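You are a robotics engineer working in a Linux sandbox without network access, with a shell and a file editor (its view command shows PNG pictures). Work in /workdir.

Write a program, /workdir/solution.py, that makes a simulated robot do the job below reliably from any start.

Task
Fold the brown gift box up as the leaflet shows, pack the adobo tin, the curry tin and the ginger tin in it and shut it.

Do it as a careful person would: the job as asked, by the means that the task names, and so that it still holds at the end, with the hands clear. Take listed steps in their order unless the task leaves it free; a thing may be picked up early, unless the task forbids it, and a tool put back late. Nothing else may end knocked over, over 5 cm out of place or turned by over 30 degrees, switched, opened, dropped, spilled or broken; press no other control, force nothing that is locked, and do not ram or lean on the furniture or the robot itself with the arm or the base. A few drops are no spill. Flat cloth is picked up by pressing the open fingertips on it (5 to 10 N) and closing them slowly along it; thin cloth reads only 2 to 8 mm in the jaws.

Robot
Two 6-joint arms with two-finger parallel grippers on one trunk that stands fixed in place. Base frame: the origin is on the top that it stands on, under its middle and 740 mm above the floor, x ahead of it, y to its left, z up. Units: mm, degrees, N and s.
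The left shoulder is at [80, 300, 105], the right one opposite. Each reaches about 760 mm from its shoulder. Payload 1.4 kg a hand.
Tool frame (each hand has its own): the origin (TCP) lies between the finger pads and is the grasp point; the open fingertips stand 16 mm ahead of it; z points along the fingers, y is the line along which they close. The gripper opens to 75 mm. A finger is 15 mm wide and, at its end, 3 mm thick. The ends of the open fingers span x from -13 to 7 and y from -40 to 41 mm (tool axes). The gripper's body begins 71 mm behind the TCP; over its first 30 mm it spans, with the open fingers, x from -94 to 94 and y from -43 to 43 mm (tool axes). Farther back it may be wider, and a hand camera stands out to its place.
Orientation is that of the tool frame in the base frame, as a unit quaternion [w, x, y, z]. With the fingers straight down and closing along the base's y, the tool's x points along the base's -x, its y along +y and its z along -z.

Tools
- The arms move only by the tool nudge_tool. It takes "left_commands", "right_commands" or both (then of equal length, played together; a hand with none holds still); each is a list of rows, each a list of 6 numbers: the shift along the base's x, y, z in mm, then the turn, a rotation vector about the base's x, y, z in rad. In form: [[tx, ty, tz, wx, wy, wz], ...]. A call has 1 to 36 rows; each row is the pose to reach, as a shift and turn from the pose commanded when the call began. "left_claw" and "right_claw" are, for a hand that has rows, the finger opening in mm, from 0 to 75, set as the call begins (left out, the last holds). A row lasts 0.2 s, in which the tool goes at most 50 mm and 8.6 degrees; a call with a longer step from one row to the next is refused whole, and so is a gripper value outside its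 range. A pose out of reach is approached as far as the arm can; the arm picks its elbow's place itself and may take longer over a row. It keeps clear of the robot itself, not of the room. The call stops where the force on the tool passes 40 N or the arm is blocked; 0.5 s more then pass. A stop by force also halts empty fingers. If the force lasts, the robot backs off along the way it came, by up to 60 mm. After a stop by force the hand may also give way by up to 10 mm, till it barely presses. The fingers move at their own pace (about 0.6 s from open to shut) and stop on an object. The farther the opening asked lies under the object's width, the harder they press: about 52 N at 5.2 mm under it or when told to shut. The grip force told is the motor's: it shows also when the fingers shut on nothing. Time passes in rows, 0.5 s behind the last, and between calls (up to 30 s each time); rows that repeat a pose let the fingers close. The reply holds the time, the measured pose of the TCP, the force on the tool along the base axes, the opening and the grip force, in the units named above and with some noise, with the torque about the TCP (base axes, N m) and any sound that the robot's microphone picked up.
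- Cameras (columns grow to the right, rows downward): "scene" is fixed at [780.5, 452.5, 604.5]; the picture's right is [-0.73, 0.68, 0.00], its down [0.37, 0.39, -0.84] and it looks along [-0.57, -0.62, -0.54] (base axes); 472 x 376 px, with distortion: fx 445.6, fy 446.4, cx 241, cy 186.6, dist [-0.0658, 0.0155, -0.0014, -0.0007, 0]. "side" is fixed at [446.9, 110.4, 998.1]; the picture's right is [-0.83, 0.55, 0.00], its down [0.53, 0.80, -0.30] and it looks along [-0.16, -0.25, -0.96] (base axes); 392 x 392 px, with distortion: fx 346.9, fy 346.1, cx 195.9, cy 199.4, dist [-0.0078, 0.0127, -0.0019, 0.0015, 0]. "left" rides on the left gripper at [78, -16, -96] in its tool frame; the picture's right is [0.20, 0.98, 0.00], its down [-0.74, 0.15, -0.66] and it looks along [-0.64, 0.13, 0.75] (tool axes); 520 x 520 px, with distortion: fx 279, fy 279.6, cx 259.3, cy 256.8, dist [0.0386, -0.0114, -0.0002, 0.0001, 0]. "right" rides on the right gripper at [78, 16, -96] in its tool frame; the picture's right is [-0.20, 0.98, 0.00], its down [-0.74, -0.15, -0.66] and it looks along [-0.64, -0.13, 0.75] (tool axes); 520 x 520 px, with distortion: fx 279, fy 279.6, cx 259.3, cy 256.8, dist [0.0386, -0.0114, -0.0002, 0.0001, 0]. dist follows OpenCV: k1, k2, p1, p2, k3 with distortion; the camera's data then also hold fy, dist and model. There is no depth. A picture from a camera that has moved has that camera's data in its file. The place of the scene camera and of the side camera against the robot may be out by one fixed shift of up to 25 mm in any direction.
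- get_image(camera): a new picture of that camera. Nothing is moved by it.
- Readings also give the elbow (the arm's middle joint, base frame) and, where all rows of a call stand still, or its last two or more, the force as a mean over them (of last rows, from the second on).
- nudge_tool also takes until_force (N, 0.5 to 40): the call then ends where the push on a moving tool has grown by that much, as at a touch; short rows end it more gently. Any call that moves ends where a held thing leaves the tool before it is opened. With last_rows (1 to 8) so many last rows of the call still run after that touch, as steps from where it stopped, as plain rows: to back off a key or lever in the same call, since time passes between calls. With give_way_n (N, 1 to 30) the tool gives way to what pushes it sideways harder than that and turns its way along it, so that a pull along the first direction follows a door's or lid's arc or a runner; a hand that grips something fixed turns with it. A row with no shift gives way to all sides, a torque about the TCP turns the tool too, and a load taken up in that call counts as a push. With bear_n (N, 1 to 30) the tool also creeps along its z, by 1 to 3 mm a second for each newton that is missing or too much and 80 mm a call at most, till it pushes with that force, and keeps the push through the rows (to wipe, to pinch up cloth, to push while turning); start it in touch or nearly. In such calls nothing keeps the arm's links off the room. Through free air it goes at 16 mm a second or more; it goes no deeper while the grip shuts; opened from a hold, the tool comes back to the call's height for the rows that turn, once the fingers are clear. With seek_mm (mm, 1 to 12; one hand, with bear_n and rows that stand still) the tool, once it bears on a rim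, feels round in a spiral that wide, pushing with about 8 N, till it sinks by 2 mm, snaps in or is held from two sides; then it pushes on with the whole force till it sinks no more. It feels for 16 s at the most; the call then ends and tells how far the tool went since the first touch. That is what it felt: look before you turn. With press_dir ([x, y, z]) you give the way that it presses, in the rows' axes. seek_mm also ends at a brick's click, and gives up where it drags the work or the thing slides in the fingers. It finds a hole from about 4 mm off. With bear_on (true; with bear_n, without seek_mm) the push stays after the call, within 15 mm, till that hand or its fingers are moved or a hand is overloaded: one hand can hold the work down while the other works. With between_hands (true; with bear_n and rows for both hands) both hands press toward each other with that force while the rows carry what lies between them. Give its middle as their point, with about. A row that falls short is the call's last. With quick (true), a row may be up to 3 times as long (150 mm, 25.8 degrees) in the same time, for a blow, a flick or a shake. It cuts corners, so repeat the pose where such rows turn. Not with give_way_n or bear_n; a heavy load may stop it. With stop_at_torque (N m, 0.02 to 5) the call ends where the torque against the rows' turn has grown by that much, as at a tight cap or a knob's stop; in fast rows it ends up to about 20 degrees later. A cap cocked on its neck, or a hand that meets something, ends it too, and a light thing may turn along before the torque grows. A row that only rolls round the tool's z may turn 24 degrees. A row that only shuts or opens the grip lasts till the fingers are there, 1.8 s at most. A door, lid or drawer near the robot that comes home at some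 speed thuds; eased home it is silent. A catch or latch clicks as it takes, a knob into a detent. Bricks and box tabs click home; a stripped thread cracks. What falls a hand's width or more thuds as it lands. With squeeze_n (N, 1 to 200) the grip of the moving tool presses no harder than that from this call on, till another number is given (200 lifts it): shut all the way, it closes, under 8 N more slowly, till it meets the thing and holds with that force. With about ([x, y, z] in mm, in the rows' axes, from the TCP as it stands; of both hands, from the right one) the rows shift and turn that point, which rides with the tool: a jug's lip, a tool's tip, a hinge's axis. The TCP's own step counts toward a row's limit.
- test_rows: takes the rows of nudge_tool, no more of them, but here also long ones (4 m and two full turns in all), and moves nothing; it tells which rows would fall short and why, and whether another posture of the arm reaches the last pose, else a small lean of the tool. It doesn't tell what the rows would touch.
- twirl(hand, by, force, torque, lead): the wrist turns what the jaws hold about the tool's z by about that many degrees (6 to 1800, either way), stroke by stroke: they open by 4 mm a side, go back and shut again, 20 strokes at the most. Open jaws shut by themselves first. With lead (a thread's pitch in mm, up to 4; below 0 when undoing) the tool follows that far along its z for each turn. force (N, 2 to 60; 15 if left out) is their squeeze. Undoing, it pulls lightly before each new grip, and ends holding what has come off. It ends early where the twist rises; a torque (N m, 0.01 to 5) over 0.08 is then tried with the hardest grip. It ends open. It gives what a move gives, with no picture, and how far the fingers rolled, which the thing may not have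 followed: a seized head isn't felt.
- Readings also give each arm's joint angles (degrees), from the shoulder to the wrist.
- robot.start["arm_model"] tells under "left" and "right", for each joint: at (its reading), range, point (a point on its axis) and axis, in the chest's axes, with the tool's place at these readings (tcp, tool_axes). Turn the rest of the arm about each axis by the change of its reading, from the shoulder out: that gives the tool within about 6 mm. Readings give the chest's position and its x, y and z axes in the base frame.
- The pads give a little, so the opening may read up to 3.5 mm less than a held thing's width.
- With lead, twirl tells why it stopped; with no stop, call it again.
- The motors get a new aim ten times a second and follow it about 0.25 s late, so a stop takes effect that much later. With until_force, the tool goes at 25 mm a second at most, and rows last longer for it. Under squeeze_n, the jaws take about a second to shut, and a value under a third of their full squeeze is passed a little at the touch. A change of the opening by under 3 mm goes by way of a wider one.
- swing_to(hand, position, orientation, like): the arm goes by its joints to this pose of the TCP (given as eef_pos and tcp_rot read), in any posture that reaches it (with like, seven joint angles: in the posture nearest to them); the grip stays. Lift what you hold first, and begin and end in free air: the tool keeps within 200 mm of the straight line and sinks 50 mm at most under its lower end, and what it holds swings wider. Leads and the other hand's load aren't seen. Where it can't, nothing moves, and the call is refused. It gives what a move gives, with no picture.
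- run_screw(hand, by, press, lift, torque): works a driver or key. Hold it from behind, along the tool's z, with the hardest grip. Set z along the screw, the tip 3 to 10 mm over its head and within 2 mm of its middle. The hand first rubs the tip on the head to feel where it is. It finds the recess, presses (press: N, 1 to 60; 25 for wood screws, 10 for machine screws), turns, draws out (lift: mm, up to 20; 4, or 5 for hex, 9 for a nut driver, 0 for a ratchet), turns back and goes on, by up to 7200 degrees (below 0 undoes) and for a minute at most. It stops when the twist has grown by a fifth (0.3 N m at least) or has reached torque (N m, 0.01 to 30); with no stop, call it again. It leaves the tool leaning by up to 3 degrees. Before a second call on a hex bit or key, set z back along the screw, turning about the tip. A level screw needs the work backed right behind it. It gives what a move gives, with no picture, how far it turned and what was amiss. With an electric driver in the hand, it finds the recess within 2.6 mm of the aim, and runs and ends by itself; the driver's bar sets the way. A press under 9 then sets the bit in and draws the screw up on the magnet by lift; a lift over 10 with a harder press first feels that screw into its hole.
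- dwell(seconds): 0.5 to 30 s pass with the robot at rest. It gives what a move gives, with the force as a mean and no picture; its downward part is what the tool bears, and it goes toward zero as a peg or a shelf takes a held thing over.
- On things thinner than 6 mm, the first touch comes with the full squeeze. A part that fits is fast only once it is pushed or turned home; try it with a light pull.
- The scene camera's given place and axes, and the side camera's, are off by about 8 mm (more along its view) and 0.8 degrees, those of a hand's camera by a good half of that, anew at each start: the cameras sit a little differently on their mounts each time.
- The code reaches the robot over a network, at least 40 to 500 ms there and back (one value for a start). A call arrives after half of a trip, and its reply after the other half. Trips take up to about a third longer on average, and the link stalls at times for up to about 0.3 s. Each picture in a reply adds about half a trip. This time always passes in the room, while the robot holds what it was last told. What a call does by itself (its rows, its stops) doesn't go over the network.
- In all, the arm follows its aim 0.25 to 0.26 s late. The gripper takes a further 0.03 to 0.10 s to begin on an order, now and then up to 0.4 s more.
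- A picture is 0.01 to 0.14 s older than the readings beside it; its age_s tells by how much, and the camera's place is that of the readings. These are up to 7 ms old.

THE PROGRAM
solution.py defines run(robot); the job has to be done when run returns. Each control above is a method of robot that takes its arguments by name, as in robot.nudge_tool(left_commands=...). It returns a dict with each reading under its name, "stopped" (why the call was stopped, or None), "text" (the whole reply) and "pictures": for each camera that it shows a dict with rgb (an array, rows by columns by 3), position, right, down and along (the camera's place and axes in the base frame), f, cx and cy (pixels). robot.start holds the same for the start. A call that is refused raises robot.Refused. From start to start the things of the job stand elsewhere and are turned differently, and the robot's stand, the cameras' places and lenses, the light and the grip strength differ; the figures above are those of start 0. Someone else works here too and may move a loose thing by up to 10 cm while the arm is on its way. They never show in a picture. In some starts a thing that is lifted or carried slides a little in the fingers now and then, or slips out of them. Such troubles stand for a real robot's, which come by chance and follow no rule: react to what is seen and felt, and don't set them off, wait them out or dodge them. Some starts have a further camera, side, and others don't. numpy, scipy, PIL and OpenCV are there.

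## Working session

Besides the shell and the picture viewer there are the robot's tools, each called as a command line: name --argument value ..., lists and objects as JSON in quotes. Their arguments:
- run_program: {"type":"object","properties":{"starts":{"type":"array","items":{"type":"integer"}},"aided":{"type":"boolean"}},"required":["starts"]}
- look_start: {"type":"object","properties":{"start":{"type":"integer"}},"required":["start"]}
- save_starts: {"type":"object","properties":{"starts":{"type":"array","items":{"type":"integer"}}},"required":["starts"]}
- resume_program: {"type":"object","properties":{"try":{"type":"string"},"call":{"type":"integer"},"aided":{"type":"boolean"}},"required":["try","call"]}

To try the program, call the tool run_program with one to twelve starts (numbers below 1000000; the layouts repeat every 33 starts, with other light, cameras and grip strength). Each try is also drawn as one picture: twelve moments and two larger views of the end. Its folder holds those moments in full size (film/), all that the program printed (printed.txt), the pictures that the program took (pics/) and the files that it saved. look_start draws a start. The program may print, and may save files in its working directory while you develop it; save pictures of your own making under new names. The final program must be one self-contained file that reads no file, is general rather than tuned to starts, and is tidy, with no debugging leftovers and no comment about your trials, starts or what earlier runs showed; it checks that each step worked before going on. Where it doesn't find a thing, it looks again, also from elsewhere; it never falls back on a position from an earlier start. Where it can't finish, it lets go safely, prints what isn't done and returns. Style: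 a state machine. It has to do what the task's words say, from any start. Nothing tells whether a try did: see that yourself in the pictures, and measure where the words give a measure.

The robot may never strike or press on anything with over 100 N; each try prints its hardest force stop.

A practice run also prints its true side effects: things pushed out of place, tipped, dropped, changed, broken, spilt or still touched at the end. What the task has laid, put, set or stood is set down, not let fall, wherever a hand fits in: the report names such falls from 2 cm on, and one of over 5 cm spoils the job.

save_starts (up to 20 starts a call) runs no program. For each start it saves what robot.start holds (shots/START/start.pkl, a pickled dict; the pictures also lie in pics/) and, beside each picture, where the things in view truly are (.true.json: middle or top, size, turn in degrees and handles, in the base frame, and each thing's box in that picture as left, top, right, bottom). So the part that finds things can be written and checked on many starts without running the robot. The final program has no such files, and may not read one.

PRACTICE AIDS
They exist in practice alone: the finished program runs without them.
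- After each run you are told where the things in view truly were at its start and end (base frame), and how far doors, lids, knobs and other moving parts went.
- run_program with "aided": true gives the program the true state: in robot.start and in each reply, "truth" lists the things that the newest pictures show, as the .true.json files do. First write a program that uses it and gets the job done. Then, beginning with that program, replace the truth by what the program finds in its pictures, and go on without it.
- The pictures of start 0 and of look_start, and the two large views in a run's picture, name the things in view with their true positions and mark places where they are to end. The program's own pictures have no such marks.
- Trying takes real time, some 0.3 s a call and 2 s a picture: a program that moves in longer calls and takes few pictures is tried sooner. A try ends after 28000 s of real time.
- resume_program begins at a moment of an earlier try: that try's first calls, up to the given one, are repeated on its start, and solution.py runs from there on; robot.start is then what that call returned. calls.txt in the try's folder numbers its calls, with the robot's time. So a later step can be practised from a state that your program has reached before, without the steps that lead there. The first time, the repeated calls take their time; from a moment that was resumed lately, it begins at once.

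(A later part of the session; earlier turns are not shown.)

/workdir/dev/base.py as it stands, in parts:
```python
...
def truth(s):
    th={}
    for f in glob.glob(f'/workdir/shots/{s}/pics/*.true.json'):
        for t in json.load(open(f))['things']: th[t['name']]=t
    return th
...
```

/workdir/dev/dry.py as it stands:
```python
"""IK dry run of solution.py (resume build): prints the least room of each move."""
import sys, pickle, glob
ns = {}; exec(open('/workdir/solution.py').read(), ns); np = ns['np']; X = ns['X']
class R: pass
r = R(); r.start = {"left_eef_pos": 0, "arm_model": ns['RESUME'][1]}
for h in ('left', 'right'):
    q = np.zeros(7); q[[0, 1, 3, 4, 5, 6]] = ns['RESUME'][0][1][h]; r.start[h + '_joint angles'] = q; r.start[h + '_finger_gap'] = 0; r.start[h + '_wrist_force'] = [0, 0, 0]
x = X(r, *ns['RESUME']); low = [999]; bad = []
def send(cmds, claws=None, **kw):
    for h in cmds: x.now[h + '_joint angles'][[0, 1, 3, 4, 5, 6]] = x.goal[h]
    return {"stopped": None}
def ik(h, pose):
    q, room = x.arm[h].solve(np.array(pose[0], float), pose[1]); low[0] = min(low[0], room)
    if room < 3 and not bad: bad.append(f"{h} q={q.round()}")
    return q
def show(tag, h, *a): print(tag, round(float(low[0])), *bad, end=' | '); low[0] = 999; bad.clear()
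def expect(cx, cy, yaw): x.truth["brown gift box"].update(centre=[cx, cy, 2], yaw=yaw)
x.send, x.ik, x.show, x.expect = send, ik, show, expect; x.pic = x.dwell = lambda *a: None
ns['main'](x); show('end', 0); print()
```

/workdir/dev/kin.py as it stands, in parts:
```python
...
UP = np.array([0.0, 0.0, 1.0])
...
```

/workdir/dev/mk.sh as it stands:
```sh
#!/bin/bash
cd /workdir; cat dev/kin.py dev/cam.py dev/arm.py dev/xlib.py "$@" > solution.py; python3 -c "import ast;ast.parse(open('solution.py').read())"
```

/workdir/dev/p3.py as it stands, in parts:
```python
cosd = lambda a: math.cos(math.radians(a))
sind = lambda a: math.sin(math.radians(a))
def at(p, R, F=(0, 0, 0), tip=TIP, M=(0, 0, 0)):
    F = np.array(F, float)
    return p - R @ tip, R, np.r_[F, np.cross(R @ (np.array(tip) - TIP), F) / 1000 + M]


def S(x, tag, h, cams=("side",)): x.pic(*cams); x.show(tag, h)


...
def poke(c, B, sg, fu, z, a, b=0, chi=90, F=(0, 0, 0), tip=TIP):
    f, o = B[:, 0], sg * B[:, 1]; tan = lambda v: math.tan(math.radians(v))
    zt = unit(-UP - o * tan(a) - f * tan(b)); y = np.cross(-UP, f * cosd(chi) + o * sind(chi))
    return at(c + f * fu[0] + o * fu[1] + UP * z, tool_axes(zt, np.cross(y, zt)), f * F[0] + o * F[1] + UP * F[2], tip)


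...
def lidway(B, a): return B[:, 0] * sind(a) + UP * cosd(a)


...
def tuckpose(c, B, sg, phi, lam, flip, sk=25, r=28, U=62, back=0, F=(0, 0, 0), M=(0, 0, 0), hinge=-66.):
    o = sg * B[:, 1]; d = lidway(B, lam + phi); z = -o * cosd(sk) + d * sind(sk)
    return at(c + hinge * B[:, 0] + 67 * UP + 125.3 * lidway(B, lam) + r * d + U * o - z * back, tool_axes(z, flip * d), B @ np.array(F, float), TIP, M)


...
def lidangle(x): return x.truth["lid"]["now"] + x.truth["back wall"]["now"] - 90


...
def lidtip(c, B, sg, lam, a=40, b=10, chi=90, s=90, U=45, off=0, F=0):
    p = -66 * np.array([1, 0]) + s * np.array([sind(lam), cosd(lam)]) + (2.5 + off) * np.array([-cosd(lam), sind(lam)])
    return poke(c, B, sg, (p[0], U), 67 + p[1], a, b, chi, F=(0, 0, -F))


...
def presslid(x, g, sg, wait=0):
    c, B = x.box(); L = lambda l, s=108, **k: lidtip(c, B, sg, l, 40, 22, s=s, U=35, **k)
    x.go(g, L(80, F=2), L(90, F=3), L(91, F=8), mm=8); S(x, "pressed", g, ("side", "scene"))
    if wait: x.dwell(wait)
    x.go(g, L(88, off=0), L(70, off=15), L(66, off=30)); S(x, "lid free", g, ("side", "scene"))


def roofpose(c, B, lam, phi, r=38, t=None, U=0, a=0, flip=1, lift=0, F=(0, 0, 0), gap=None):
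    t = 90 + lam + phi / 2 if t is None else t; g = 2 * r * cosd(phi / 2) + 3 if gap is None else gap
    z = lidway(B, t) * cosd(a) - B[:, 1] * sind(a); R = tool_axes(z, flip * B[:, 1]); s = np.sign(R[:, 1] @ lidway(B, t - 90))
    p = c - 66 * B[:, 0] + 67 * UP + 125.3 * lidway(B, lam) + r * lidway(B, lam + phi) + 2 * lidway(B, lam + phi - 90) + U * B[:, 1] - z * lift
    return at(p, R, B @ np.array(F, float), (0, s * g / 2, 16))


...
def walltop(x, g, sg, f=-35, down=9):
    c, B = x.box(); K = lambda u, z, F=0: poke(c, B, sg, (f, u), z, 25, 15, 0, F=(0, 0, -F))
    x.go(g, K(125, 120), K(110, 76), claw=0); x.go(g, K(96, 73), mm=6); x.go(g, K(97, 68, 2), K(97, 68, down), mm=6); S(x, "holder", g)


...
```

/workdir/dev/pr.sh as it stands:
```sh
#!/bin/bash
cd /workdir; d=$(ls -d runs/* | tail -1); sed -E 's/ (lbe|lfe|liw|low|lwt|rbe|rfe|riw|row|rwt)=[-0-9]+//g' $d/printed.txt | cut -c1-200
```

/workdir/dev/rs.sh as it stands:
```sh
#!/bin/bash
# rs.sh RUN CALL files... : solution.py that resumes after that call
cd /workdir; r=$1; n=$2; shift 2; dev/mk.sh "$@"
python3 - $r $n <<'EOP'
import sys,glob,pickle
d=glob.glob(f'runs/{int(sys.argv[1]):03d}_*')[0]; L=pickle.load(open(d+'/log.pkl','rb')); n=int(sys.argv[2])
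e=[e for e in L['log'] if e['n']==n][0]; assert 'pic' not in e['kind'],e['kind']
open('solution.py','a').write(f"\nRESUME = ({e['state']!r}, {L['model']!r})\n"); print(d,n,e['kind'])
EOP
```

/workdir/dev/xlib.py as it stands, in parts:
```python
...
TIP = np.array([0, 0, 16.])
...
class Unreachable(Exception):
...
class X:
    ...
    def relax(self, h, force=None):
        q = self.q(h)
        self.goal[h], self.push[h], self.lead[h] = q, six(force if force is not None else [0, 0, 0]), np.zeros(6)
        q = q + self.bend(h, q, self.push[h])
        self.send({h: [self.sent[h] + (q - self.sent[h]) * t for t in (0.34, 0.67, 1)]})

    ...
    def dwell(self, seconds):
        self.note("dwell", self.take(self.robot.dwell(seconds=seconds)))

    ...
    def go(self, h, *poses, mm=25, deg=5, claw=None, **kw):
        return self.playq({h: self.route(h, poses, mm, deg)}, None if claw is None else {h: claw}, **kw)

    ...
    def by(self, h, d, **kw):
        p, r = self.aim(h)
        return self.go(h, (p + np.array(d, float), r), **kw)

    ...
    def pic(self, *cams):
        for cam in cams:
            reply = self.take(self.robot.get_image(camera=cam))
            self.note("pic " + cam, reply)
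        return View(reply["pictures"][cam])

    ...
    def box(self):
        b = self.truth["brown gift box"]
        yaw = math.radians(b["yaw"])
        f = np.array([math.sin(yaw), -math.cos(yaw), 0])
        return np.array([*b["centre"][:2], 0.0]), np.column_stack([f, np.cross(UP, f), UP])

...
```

```bash
cd /workdir; cat >> dev/p3.py <<'E'


def crease(x, h, g, sg, lam0=70, p0=14, sk=6, r=39, low=36):
    walltop(x, g, -sg); c, B = x.box(); o = sg * B[:, 1]
    def T(phi, lam, P=0, M=0, out=0, **k):
        p, R, F = tuckpose(c, B, sg, phi, lam, 1, sk, **{"r": r, "U": 73, "F": (-P * cosd(lam), 0, P * sind(lam)), "M": B[:, 1] * M, **k})
        return p + out * lidway(B, lam + phi - 90), R, F
    R = T(p0, lam0)[1]; tip = T(0, lam0); tip = tip[0] + tip[1] @ TIP
    x.go(h, poke(c, B, sg, (70, 160), 130, 55, 55, -40), at(tip + o * 55 + UP * 8, R), claw=40); x.go(h, at(tip + UP * 5, R)); S(x, "at flap", h)
    tip = T(p0, lam0 - 3); tip = tip[0] + tip[1] @ TIP
    x.go(h, at(tip, R), claw=0, squeeze_n=200, mm=6, hold=4); S(x, "flap grip", h)
    x.go(h, T(28, 58, 1.4, .12), T(50, low, 2, .13)); S(x, "lifted", h)
    x.go(h, *[T(p, low, 2, .13 + (p - 50) * .0015) for p in np.linspace(50, 106, 7)], hold=10); S(x, "flap bent", h, ("side", "scene", h))
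    if x.truth["brown gift box"]["tilt"] > 8: raise Unreachable("tipped")
    x.go(h, T(85, low, 1, .1), T(60, low + 4), mm=8)
    x.go(h, T(60, low + 4), claw=24); x.go(h, T(60, low + 4, back=60), mm=12); S(x, "flap free", h)
    x.relax(g); x.by(g, UP * 70 - o * 15); S(x, "unheld", g)


def roof(x, h, sg, U=15, a=15, r=40):
    c, B = x.box(); l0, p0 = lidangle(x), x.truth["tuck flap"]["now"]; g0 = min(74, 2 * r * cosd(p0 / 2) + 2)
    Q = lambda l, p, **k: roofpose(c, B, l, p, **{"r": r, "t": max(186, 90 + l + p / 2), "U": sg * U, "a": sg * a, **k})
    x.go(h, Q(l0, p0, gap=g0, lift=30, U=sg * 130, a=sg * 30), claw=g0); x.go(h, Q(l0, p0, gap=g0, lift=25)); x.go(h, Q(l0 + 3, p0 + 6, gap=g0, F=(0, 0, -1)), mm=8); S(x, "on roof", h, ("side", "scene", h))
    for l, p in ((l0 + 7, 80), (max(52, l0 + 8), 95), (max(55, l0 + 9), 112)):
        x.go(h, Q(l, p, F=(0, 0, -1)), claw=2 * r * cosd(p / 2), mm=8, hold=1); S(x, f"{l}/{p}", h, ("side", "scene", h))
    x.go(h, *[Q(l, 112, F=(0, 0, -1.5), t=205) for l in (64, 69)], mm=6); S(x, "in", h, ("side", "scene", h))
    x.go(h, Q(69, 100, t=200, gap=58, r=34), claw=58, mm=6); S(x, "open", h, ("side", "scene", h))
    x.go(h, Q(69, 100, t=200, gap=58, r=34, lift=50)); S(x, "up", h); c, B = x.box()
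    x.go(h, lidtip(c, B, sg, 66, 40, 22, s=108, U=35, off=25), claw=0); x.go(h, lidtip(c, B, sg, 70, 40, 22, s=108, U=35)); presslid(x, h, sg)
E
cat > dev/e45.py <<'E'
def main(x):
    x.pic("side"); N = "right"; F = "left"; c, B = x.box()
    crease(x, F, N, -1)
    x.truth["lid"]["now"] += 0
    if "DRY" in globals(): x.truth["lid"]["now"] = 42; x.truth["tuck flap"]["now"] = 56
    x.by(F, [0, 80, 30])
    roof(x, N, 1)
    x.dwell(20); S(x, "later", F, ("side", "scene", F))
E
sed -i 's/^ns = {}; exec/ns = {"DRY": 1}; exec/' dev/dry.py; dev/rs.sh 74 394 dev/p3.py dev/e45.py; python3 dev/dry.py
```

```text
runs/074_start24 394 nudge
holder 27 | at flap 7 | flap grip 10 | lifted 15 | flap bent 20 | flap free 11 | unheld 24 | on roof -1 left q=[ 12.  13. 130. -47.   4.  72.] | 50.19999999999999/80 20 | 52/95 27 | 55/112 34 | in 46 | open 47 | up 35 | pressed 37 | lid free 39 | later 999 | end 999 | 
```

```bash
cd /workdir; sed -i 's/    x.by(F, \[0, 80, 30\])/    c, B = x.box(); x.go(F, poke(c, B, -1, (20, 230), 170, 55, 25, 0))/' dev/e45.py; dev/rs.sh 74 394 dev/p3.py dev/e45.py; python3 dev/dry.py
```

```text
runs/074_start24 394 nudge
holder 27 | at flap 7 | flap grip 10 | lifted 15 | flap bent 20 | flap free 11 | unheld 24 | on roof 1 right q=[ -9.   1.  88.  86.  56. -92.] | 50.19999999999999/80 20 | 52/95 27 | 55/112 34 | in 46 | open 47 | up 35 | pressed 37 | lid free 39 | later 999 | end 999 | 
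```

```bash
cd /workdir; sed -i 's/lift=30, U=sg \* 130, a=sg \* 30)/lift=30, U=sg * 110, a=sg * 20, t=198)/; s/"t": max(186, 90 + l + p \/ 2)/"t": max(190, 90 + l + p \/ 2)/' dev/p3.py; dev/rs.sh 74 394 dev/p3.py dev/e45.py; python3 dev/dry.py
```

```text
runs/074_start24 394 nudge
holder 27 | at flap 7 | flap grip 10 | lifted 15 | flap bent 20 | flap free 11 | unheld 24 | on roof 12 | 50.19999999999999/80 24 | 52/95 29 | 55/112 35 | in 46 | open 47 | up 35 | pressed 37 | lid free 39 | later 999 | end 999 | 
```

resume_program --try "074_start24" --call 394 --aided true

```text
start 24: the program ran to its end; ended at 876 s after 64 calls; force stops 0; side effects: none; picture: runs/081_start24/film.png
truly, at the start (base frame, mm): brown gift box middle [325.0, 6.0, 2.0], turned 112.0 degrees; adobo tin middle [277.0, 308.0, 17.0], turned 20.0 degrees; brown gift box inside top [321.0, 4.0, 3.0], turned 112.0 degrees; curry tin middle [234.0, 385.0, 17.0], turned 29.0 degrees; ginger tin middle [192.0, 462.0, 17.0], turned 38.0 degrees; brown gift box left inner wall middle [401.0, -187.0, 2.0], turned to 0.0 degrees (shut 90.0, open 0.0); brown gift box left wall top middle [388.0, -154.0, 2.0], turned to 0.0 degrees (shut 90.0, open 0.0); brown gift box left outer wall middle [375.0, -121.0, 2.0], turned to 0.0 degrees (shut 90.0, open 0.0); brown gift box left back ear middle [284.0, -149.0, 2.0], turned to 0.0 degrees (shut 90.0, open 0.0); brown gift box left front ear middle [461.0, -79.0, 2.0], turned to -0.0 degrees (shut 90.0, open 0.0); white tin board middle [234.0, 385.0, 4.0], turned 29.0 degrees; brown gift box left lid wing middle [189.0, -173.0, 2.0], turned to 0.0 degrees (shut 90.0, open 0.0); brown gift box back wall middle [235.0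, -30.0, 2.0], turned to -0.0 degrees (shut 90.0, open 0.0); brown gift box front wall middle [414.0, 41.0, 2.0], turned to 0.0 degrees (shut 90.0, open 0.0); brown gift box lid middle [147.0, -65.0, 2.0], turned to -0.0 degrees (shut 90.0, open 0.0); brown gift box tuck flap middle [62.0, -99.0, 2.0], turned to -0.0 degrees (shut 90.0, open 0.0)
truly, at the end (base frame, mm): brown gift box middle [407.0, -132.0, 2.0], turned -89.0 degrees; adobo tin middle [388.0, -183.0, 12.0], turned -126.0 degrees; curry tin middle [410.0, -125.0, 12.0], turned -149.0 degrees; brown gift box lid middle [411.0, -132.0, 88.0], turned to 69.6 degrees (shut 90.0, open 0.0); brown gift box tuck flap middle [324.0, -134.0, 106.0], turned to 25.2 degrees (shut 90.0, open 0.0); brown gift box right lid wing middle [404.0, -225.0, 65.0], turned to 88.6 degrees (shut 90.0, open 0.0); brown gift box right wall top middle [409.0, -233.0, 67.0], turned to 88.2 degrees (shut 90.0, open 0.0); brown gift box right inner wall middle [409.0, -229.0, 35.0], turned to 91.2 degrees (shut 90.0, open 0.0); brown gift box right outer wall middle [409.0, -236.0, 34.0], turned to 89.6 degrees (shut 90.0, open 0.0); brown gift box front wall middle [340.0, -134.0, 34.0], turned to 84.3 degrees (shut 90.0, open 0.0); brown gift box back wall middle [470.0, -131.0, 34.0], turned to 90.6 degrees (shut 90.0, open 0.0); brown gift box left lid wing middle [400.0, -40.0, 65.0], turned to 88.6 degrees (shut 90.0, open 0.0); brown gift box left wall top middle [405.0, -32.0, 67.0], turned to 84.3 degrees (shut 90.0, open 0.0); brown gift box left inner wall middle [405.0, -36.0, 35.0], turned to 95.0 degrees (shut 90.0, open 0.0); brown gift box left outer wall middle [405.0, -29.0, 34.0], turned to 89.6 degrees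 (shut 90.0, open 0.0); white tin board middle [232.0, 387.0, 4.0], turned 30.0 degrees
truly, parts that move: brown gift box left inner wall turns from 90 (shut) to 0 (open) degrees: 0 at the start, 0 to 95 on the way, 95 at the end; brown gift box left wall top turns from 90 (shut) to 0 (open) degrees: 0 at the start, 0 to 84.3 on the way, 84.3 at the end; brown gift box left outer wall turns from 90 (shut) to 0 (open) degrees: 0 at the start, 0 to 89.6 on the way, 89.6 at the end; brown gift box left back ear turns from 90 (shut) to 0 (open) degrees: 0 at the start, 0 to 0 on the way, 0 at the end; brown gift box left front ear turns from 90 (shut) to 0 (open) degrees: -0 at the start, -0 to 89.5 on the way, 89.5 at the end; brown gift box left lid wing turns from 90 (shut) to 0 (open) degrees: 0 at the start, 0 to 89 on the way, 88.6 at the end; brown gift box back wall turns from 90 (shut) to 0 (open) degrees: -0 at the start, -0 to 91.1 on the way, 90.6 at the end; brown gift box front wall turns from 90 (shut) to 0 (open) degrees: 0 at the start, 0 to 84.5 on the way, 84.3 at the end
158.1] err=[-0.7 -0.6  0.8] rot=[0. 1. 0.] gap=24 box 387,-136,2 y-92 t0 bw=91 fw=84 lbe=90 lfe=90 liw=95 llw=87 low=90 lwt=84 l=40 rbe=90 rfe=90 riw=91 rlw=87 row=90 rwt=88 tf=55
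417 unheld r tip=[-34.7 114.2 138.7] err=[-0.4 -1.3 -0.4] rot=[-0. -0.  0.] gap=0 box 387,-136,2 y-92 t0 bw=91 fw=84 lbe=90 lfe=90 liw=95 llw=87 low=90 lwt=84 l=40 rbe=90 rfe=90 riw=91 rlw=87 row=90 rwt=88 tf=55
424 on roof r tip=[ 29.1  19.3 153.2] err=[ 5.5  4.3 -2.9] rot=[ 1. -1. -1.] gap=74 box 387,-136,2 y-92 t0 bw=91 fw=84 lbe=90 lfe=90 liw=95 llw=88 low=90 lwt=84 l=44 rbe=90 rfe=90 riw=91 rlw=88 row=90 rwt=88 tf=61
428 47.5/80 r tip=[ 39.8  18.7 131. ] err=[ 7.9  3.1 -3.5] rot=[ 1. -2. -0.] gap=61 box 391,-135,2 y-91 t0 bw=91 fw=84 lbe=90 lfe=90 liw=95 llw=88 low=90 lwt=84 l=54 rbe=90 rfe=90 riw=91 rlw=88 row=90 rwt=88 tf=63
432 52/95 r tip=[ 46.9  18.6 114.3] err=[ 8.3  3.6 -2.4] rot=[ 1. -2. -1.] gap=54 box 397,-135,2 y-90 t0 bw=91 fw=84 lbe=90 lfe=90 liw=95 llw=88 low=90 lwt=84 l=60 rbe=90 rfe=90 riw=91 rlw=88 row=90 rwt=88 tf=65
436 55/112 r tip=[ 51.2  18.6 106.5] err=[ 7.1  2.3 -2.4] rot=[ 0. -2. -1.] gap=44 box 405,-133,2 y-89 t0 bw=91 fw=84 lbe=90 lfe=90 liw=95 llw=88 low=90 lwt=84 l=68 rbe=90 rfe=90 riw=91 rlw=88 row=90 rwt=88 tf=63
440 in r tip=[56.9 19.2 77.4] err=[ 6.5  3.1 -4.6] rot=[ 1. -1. -0.] gap=44 box 406,-133,2 y-89 t0 bw=91 fw=84 lbe=90 lfe=90 liw=95 llw=89 low=90 lwt=84 l=80 rbe=90 rfe=90 riw=91 rlw=89 row=90 rwt=88 tf=59
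444 open r tip=[52.5 15.6 86.5] err=[ 0.5 -0.4 -2.3] rot=[ 0. -0. -0.] gap=57 box 406,-133,2 y-89 t0 bw=91 fw=84 lbe=90 lfe=90 liw=95 llw=89 low=90 lwt=84 l=79 rbe=90 rfe=90 riw=91 rlw=89 row=90 rwt=88 tf=55
446 up r tip=[ 69.7  27.3 134.2] err=[ 0.5 -0.8 -0.1] rot=[-0.  0. -0.] gap=57 box 406,-133,2 y-89 t0 bw=91 fw=84 lbe=90 lfe=90 liw=95 llw=89 low=90 lwt=84 l=79 rbe=90 rfe=90 riw=91 rlw=89 row=90 rwt=88 tf=55
451 pressed r tip=[43.5 36.9 71.3] err=[1.5 1.9 3.7] rot=[ 0. -1. -1.] gap=0 box 406,-133,2 y-89 t0 bw=91 fw=84 lbe=90 lfe=90 liw=95 llw=89 low=90 lwt=84 l=88 rbe=90 rfe=90 riw=91 rlw=89 row=90 rwt=88 tf=6
454 lid free r tip=[ 20.3  36.3 136.2] err=[-0.1  0.3 -4.4] rot=[ 0. -0. -0.] gap=0 box 407,-132,2 y-89 t0 bw=91 fw=84 lbe=90 lfe=90 liw=95 llw=89 low=90 lwt=84 l=70 rbe=90 rfe=90 riw=91 rlw=89 row=90 rwt=88 tf=25
458 later l tip=[  26.  -227.4  174.7] err=[-2.  -0.3  4.7] rot=[0. 1. 0.] gap=24 box 407,-132,2 y-89 t0 bw=91 fw=84 lbe=90 lfe=90 liw=95 llw=89 low=90 lwt=84 l=70 rbe=90 rfe=90 riw=91 rlw=89 row=90 rwt=88 tf=25
```

```bash
cd /workdir; dev/pr.sh | head -9
```

```text
399 holder r tip=[-34.  100.5  69.3] err=[1.  3.5 1.3] rot=[ 0. -1. -1.] gap=0 box 385,-137,2 y-91 t0 bw=91 fw=84 llw=89 l=70 rlw=89 tf=-3
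402 at flap l tip=[ 89.8 -73.  128.8] err=[1.4 0.  0.6] rot=[ 0.  0. -0.] gap=40 box 385,-137,2 y-91 t0 bw=91 fw=84 llw=89 l=69 rlw=89 tf=-3
404 flap grip l tip=[ 92.2 -72.1 120.3] err=[ 2.3 -0.1 -1.7] rot=[-0. -1. -0.] gap=2 box 387,-136,3 y-91 t1 bw=91 fw=84 llw=88 l=66 rlw=89 tf=15
406 lifted l tip=[ 58.6 -71.5 166.4] err=[ 4.7 -2.4 -4.6] rot=[-0. -2. -2.] gap=2 box 390,-135,4 y-93 t1 bw=91 fw=84 llw=88 l=42 rlw=88 tf=40
410 flap bent l tip=[ 39.5 -73.7 131.3] err=[ 3.6 -2.4 -6.3] rot=[-0. -1. -1.] gap=2 box 388,-136,2 y-92 t0 bw=91 fw=84 llw=87 l=39 rlw=87 tf=100
414 flap free l tip=[  50.4 -131.3  158.1] err=[-0.7 -0.6  0.8] rot=[0. 1. 0.] gap=24 box 387,-136,2 y-92 t0 bw=91 fw=84 llw=87 l=40 rlw=87 tf=55
417 unheld r tip=[-34.7 114.2 138.7] err=[-0.4 -1.3 -0.4] rot=[-0. -0.  0.] gap=0 box 387,-136,2 y-92 t0 bw=91 fw=84 llw=87 l=40 rlw=87 tf=55
424 on roof r tip=[ 29.1  19.3 153.2] err=[ 5.5  4.3 -2.9] rot=[ 1. -1. -1.] gap=74 box 387,-136,2 y-92 t0 bw=91 fw=84 llw=88 l=44 rlw=88 tf=61
428 47.5/80 r tip=[ 39.8  18.7 131. ] err=[ 7.9  3.1 -3.5] rot=[ 1. -2. -0.] gap=61 box 391,-135,2 y-91 t0 bw=91 fw=84 llw=88 l=54 rlw=88 tf=63
```

```bash
cd /workdir; ls dev; ls runs | tail -5
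```

```text
all.py
arm.py
base.py
box.py
cam.py
clash.py
dry.py
e1.py
e10.py
e11.py
e12.py
e13.py
e14.py
e15.py
e16.py
e17.py
e18.py
e19.py
e2.py
e20.py
e21.py
e22.py
e23.py
e24.py
e25.py
e26.py
e27.py
e28.py
e29.py
e3.py
e30.py
e31.py
e32.py
e33.py
e34.py
e35.py
e36.py
e37.py
e38.py
e39.py
e4.py
e40.py
e41.py
e42.py
e43.py
e44.py
e45.py
e5.py
e6.py
e7.py
e8.py
e9.py
kin.py
mk.sh
mont.py
off.py
out.sh
p1.py
p2.py
p3.py
pr.sh
rs.sh
scan.py
xlib.py
077_start24
078_start24
079_start24
080_start24
081_start24
```

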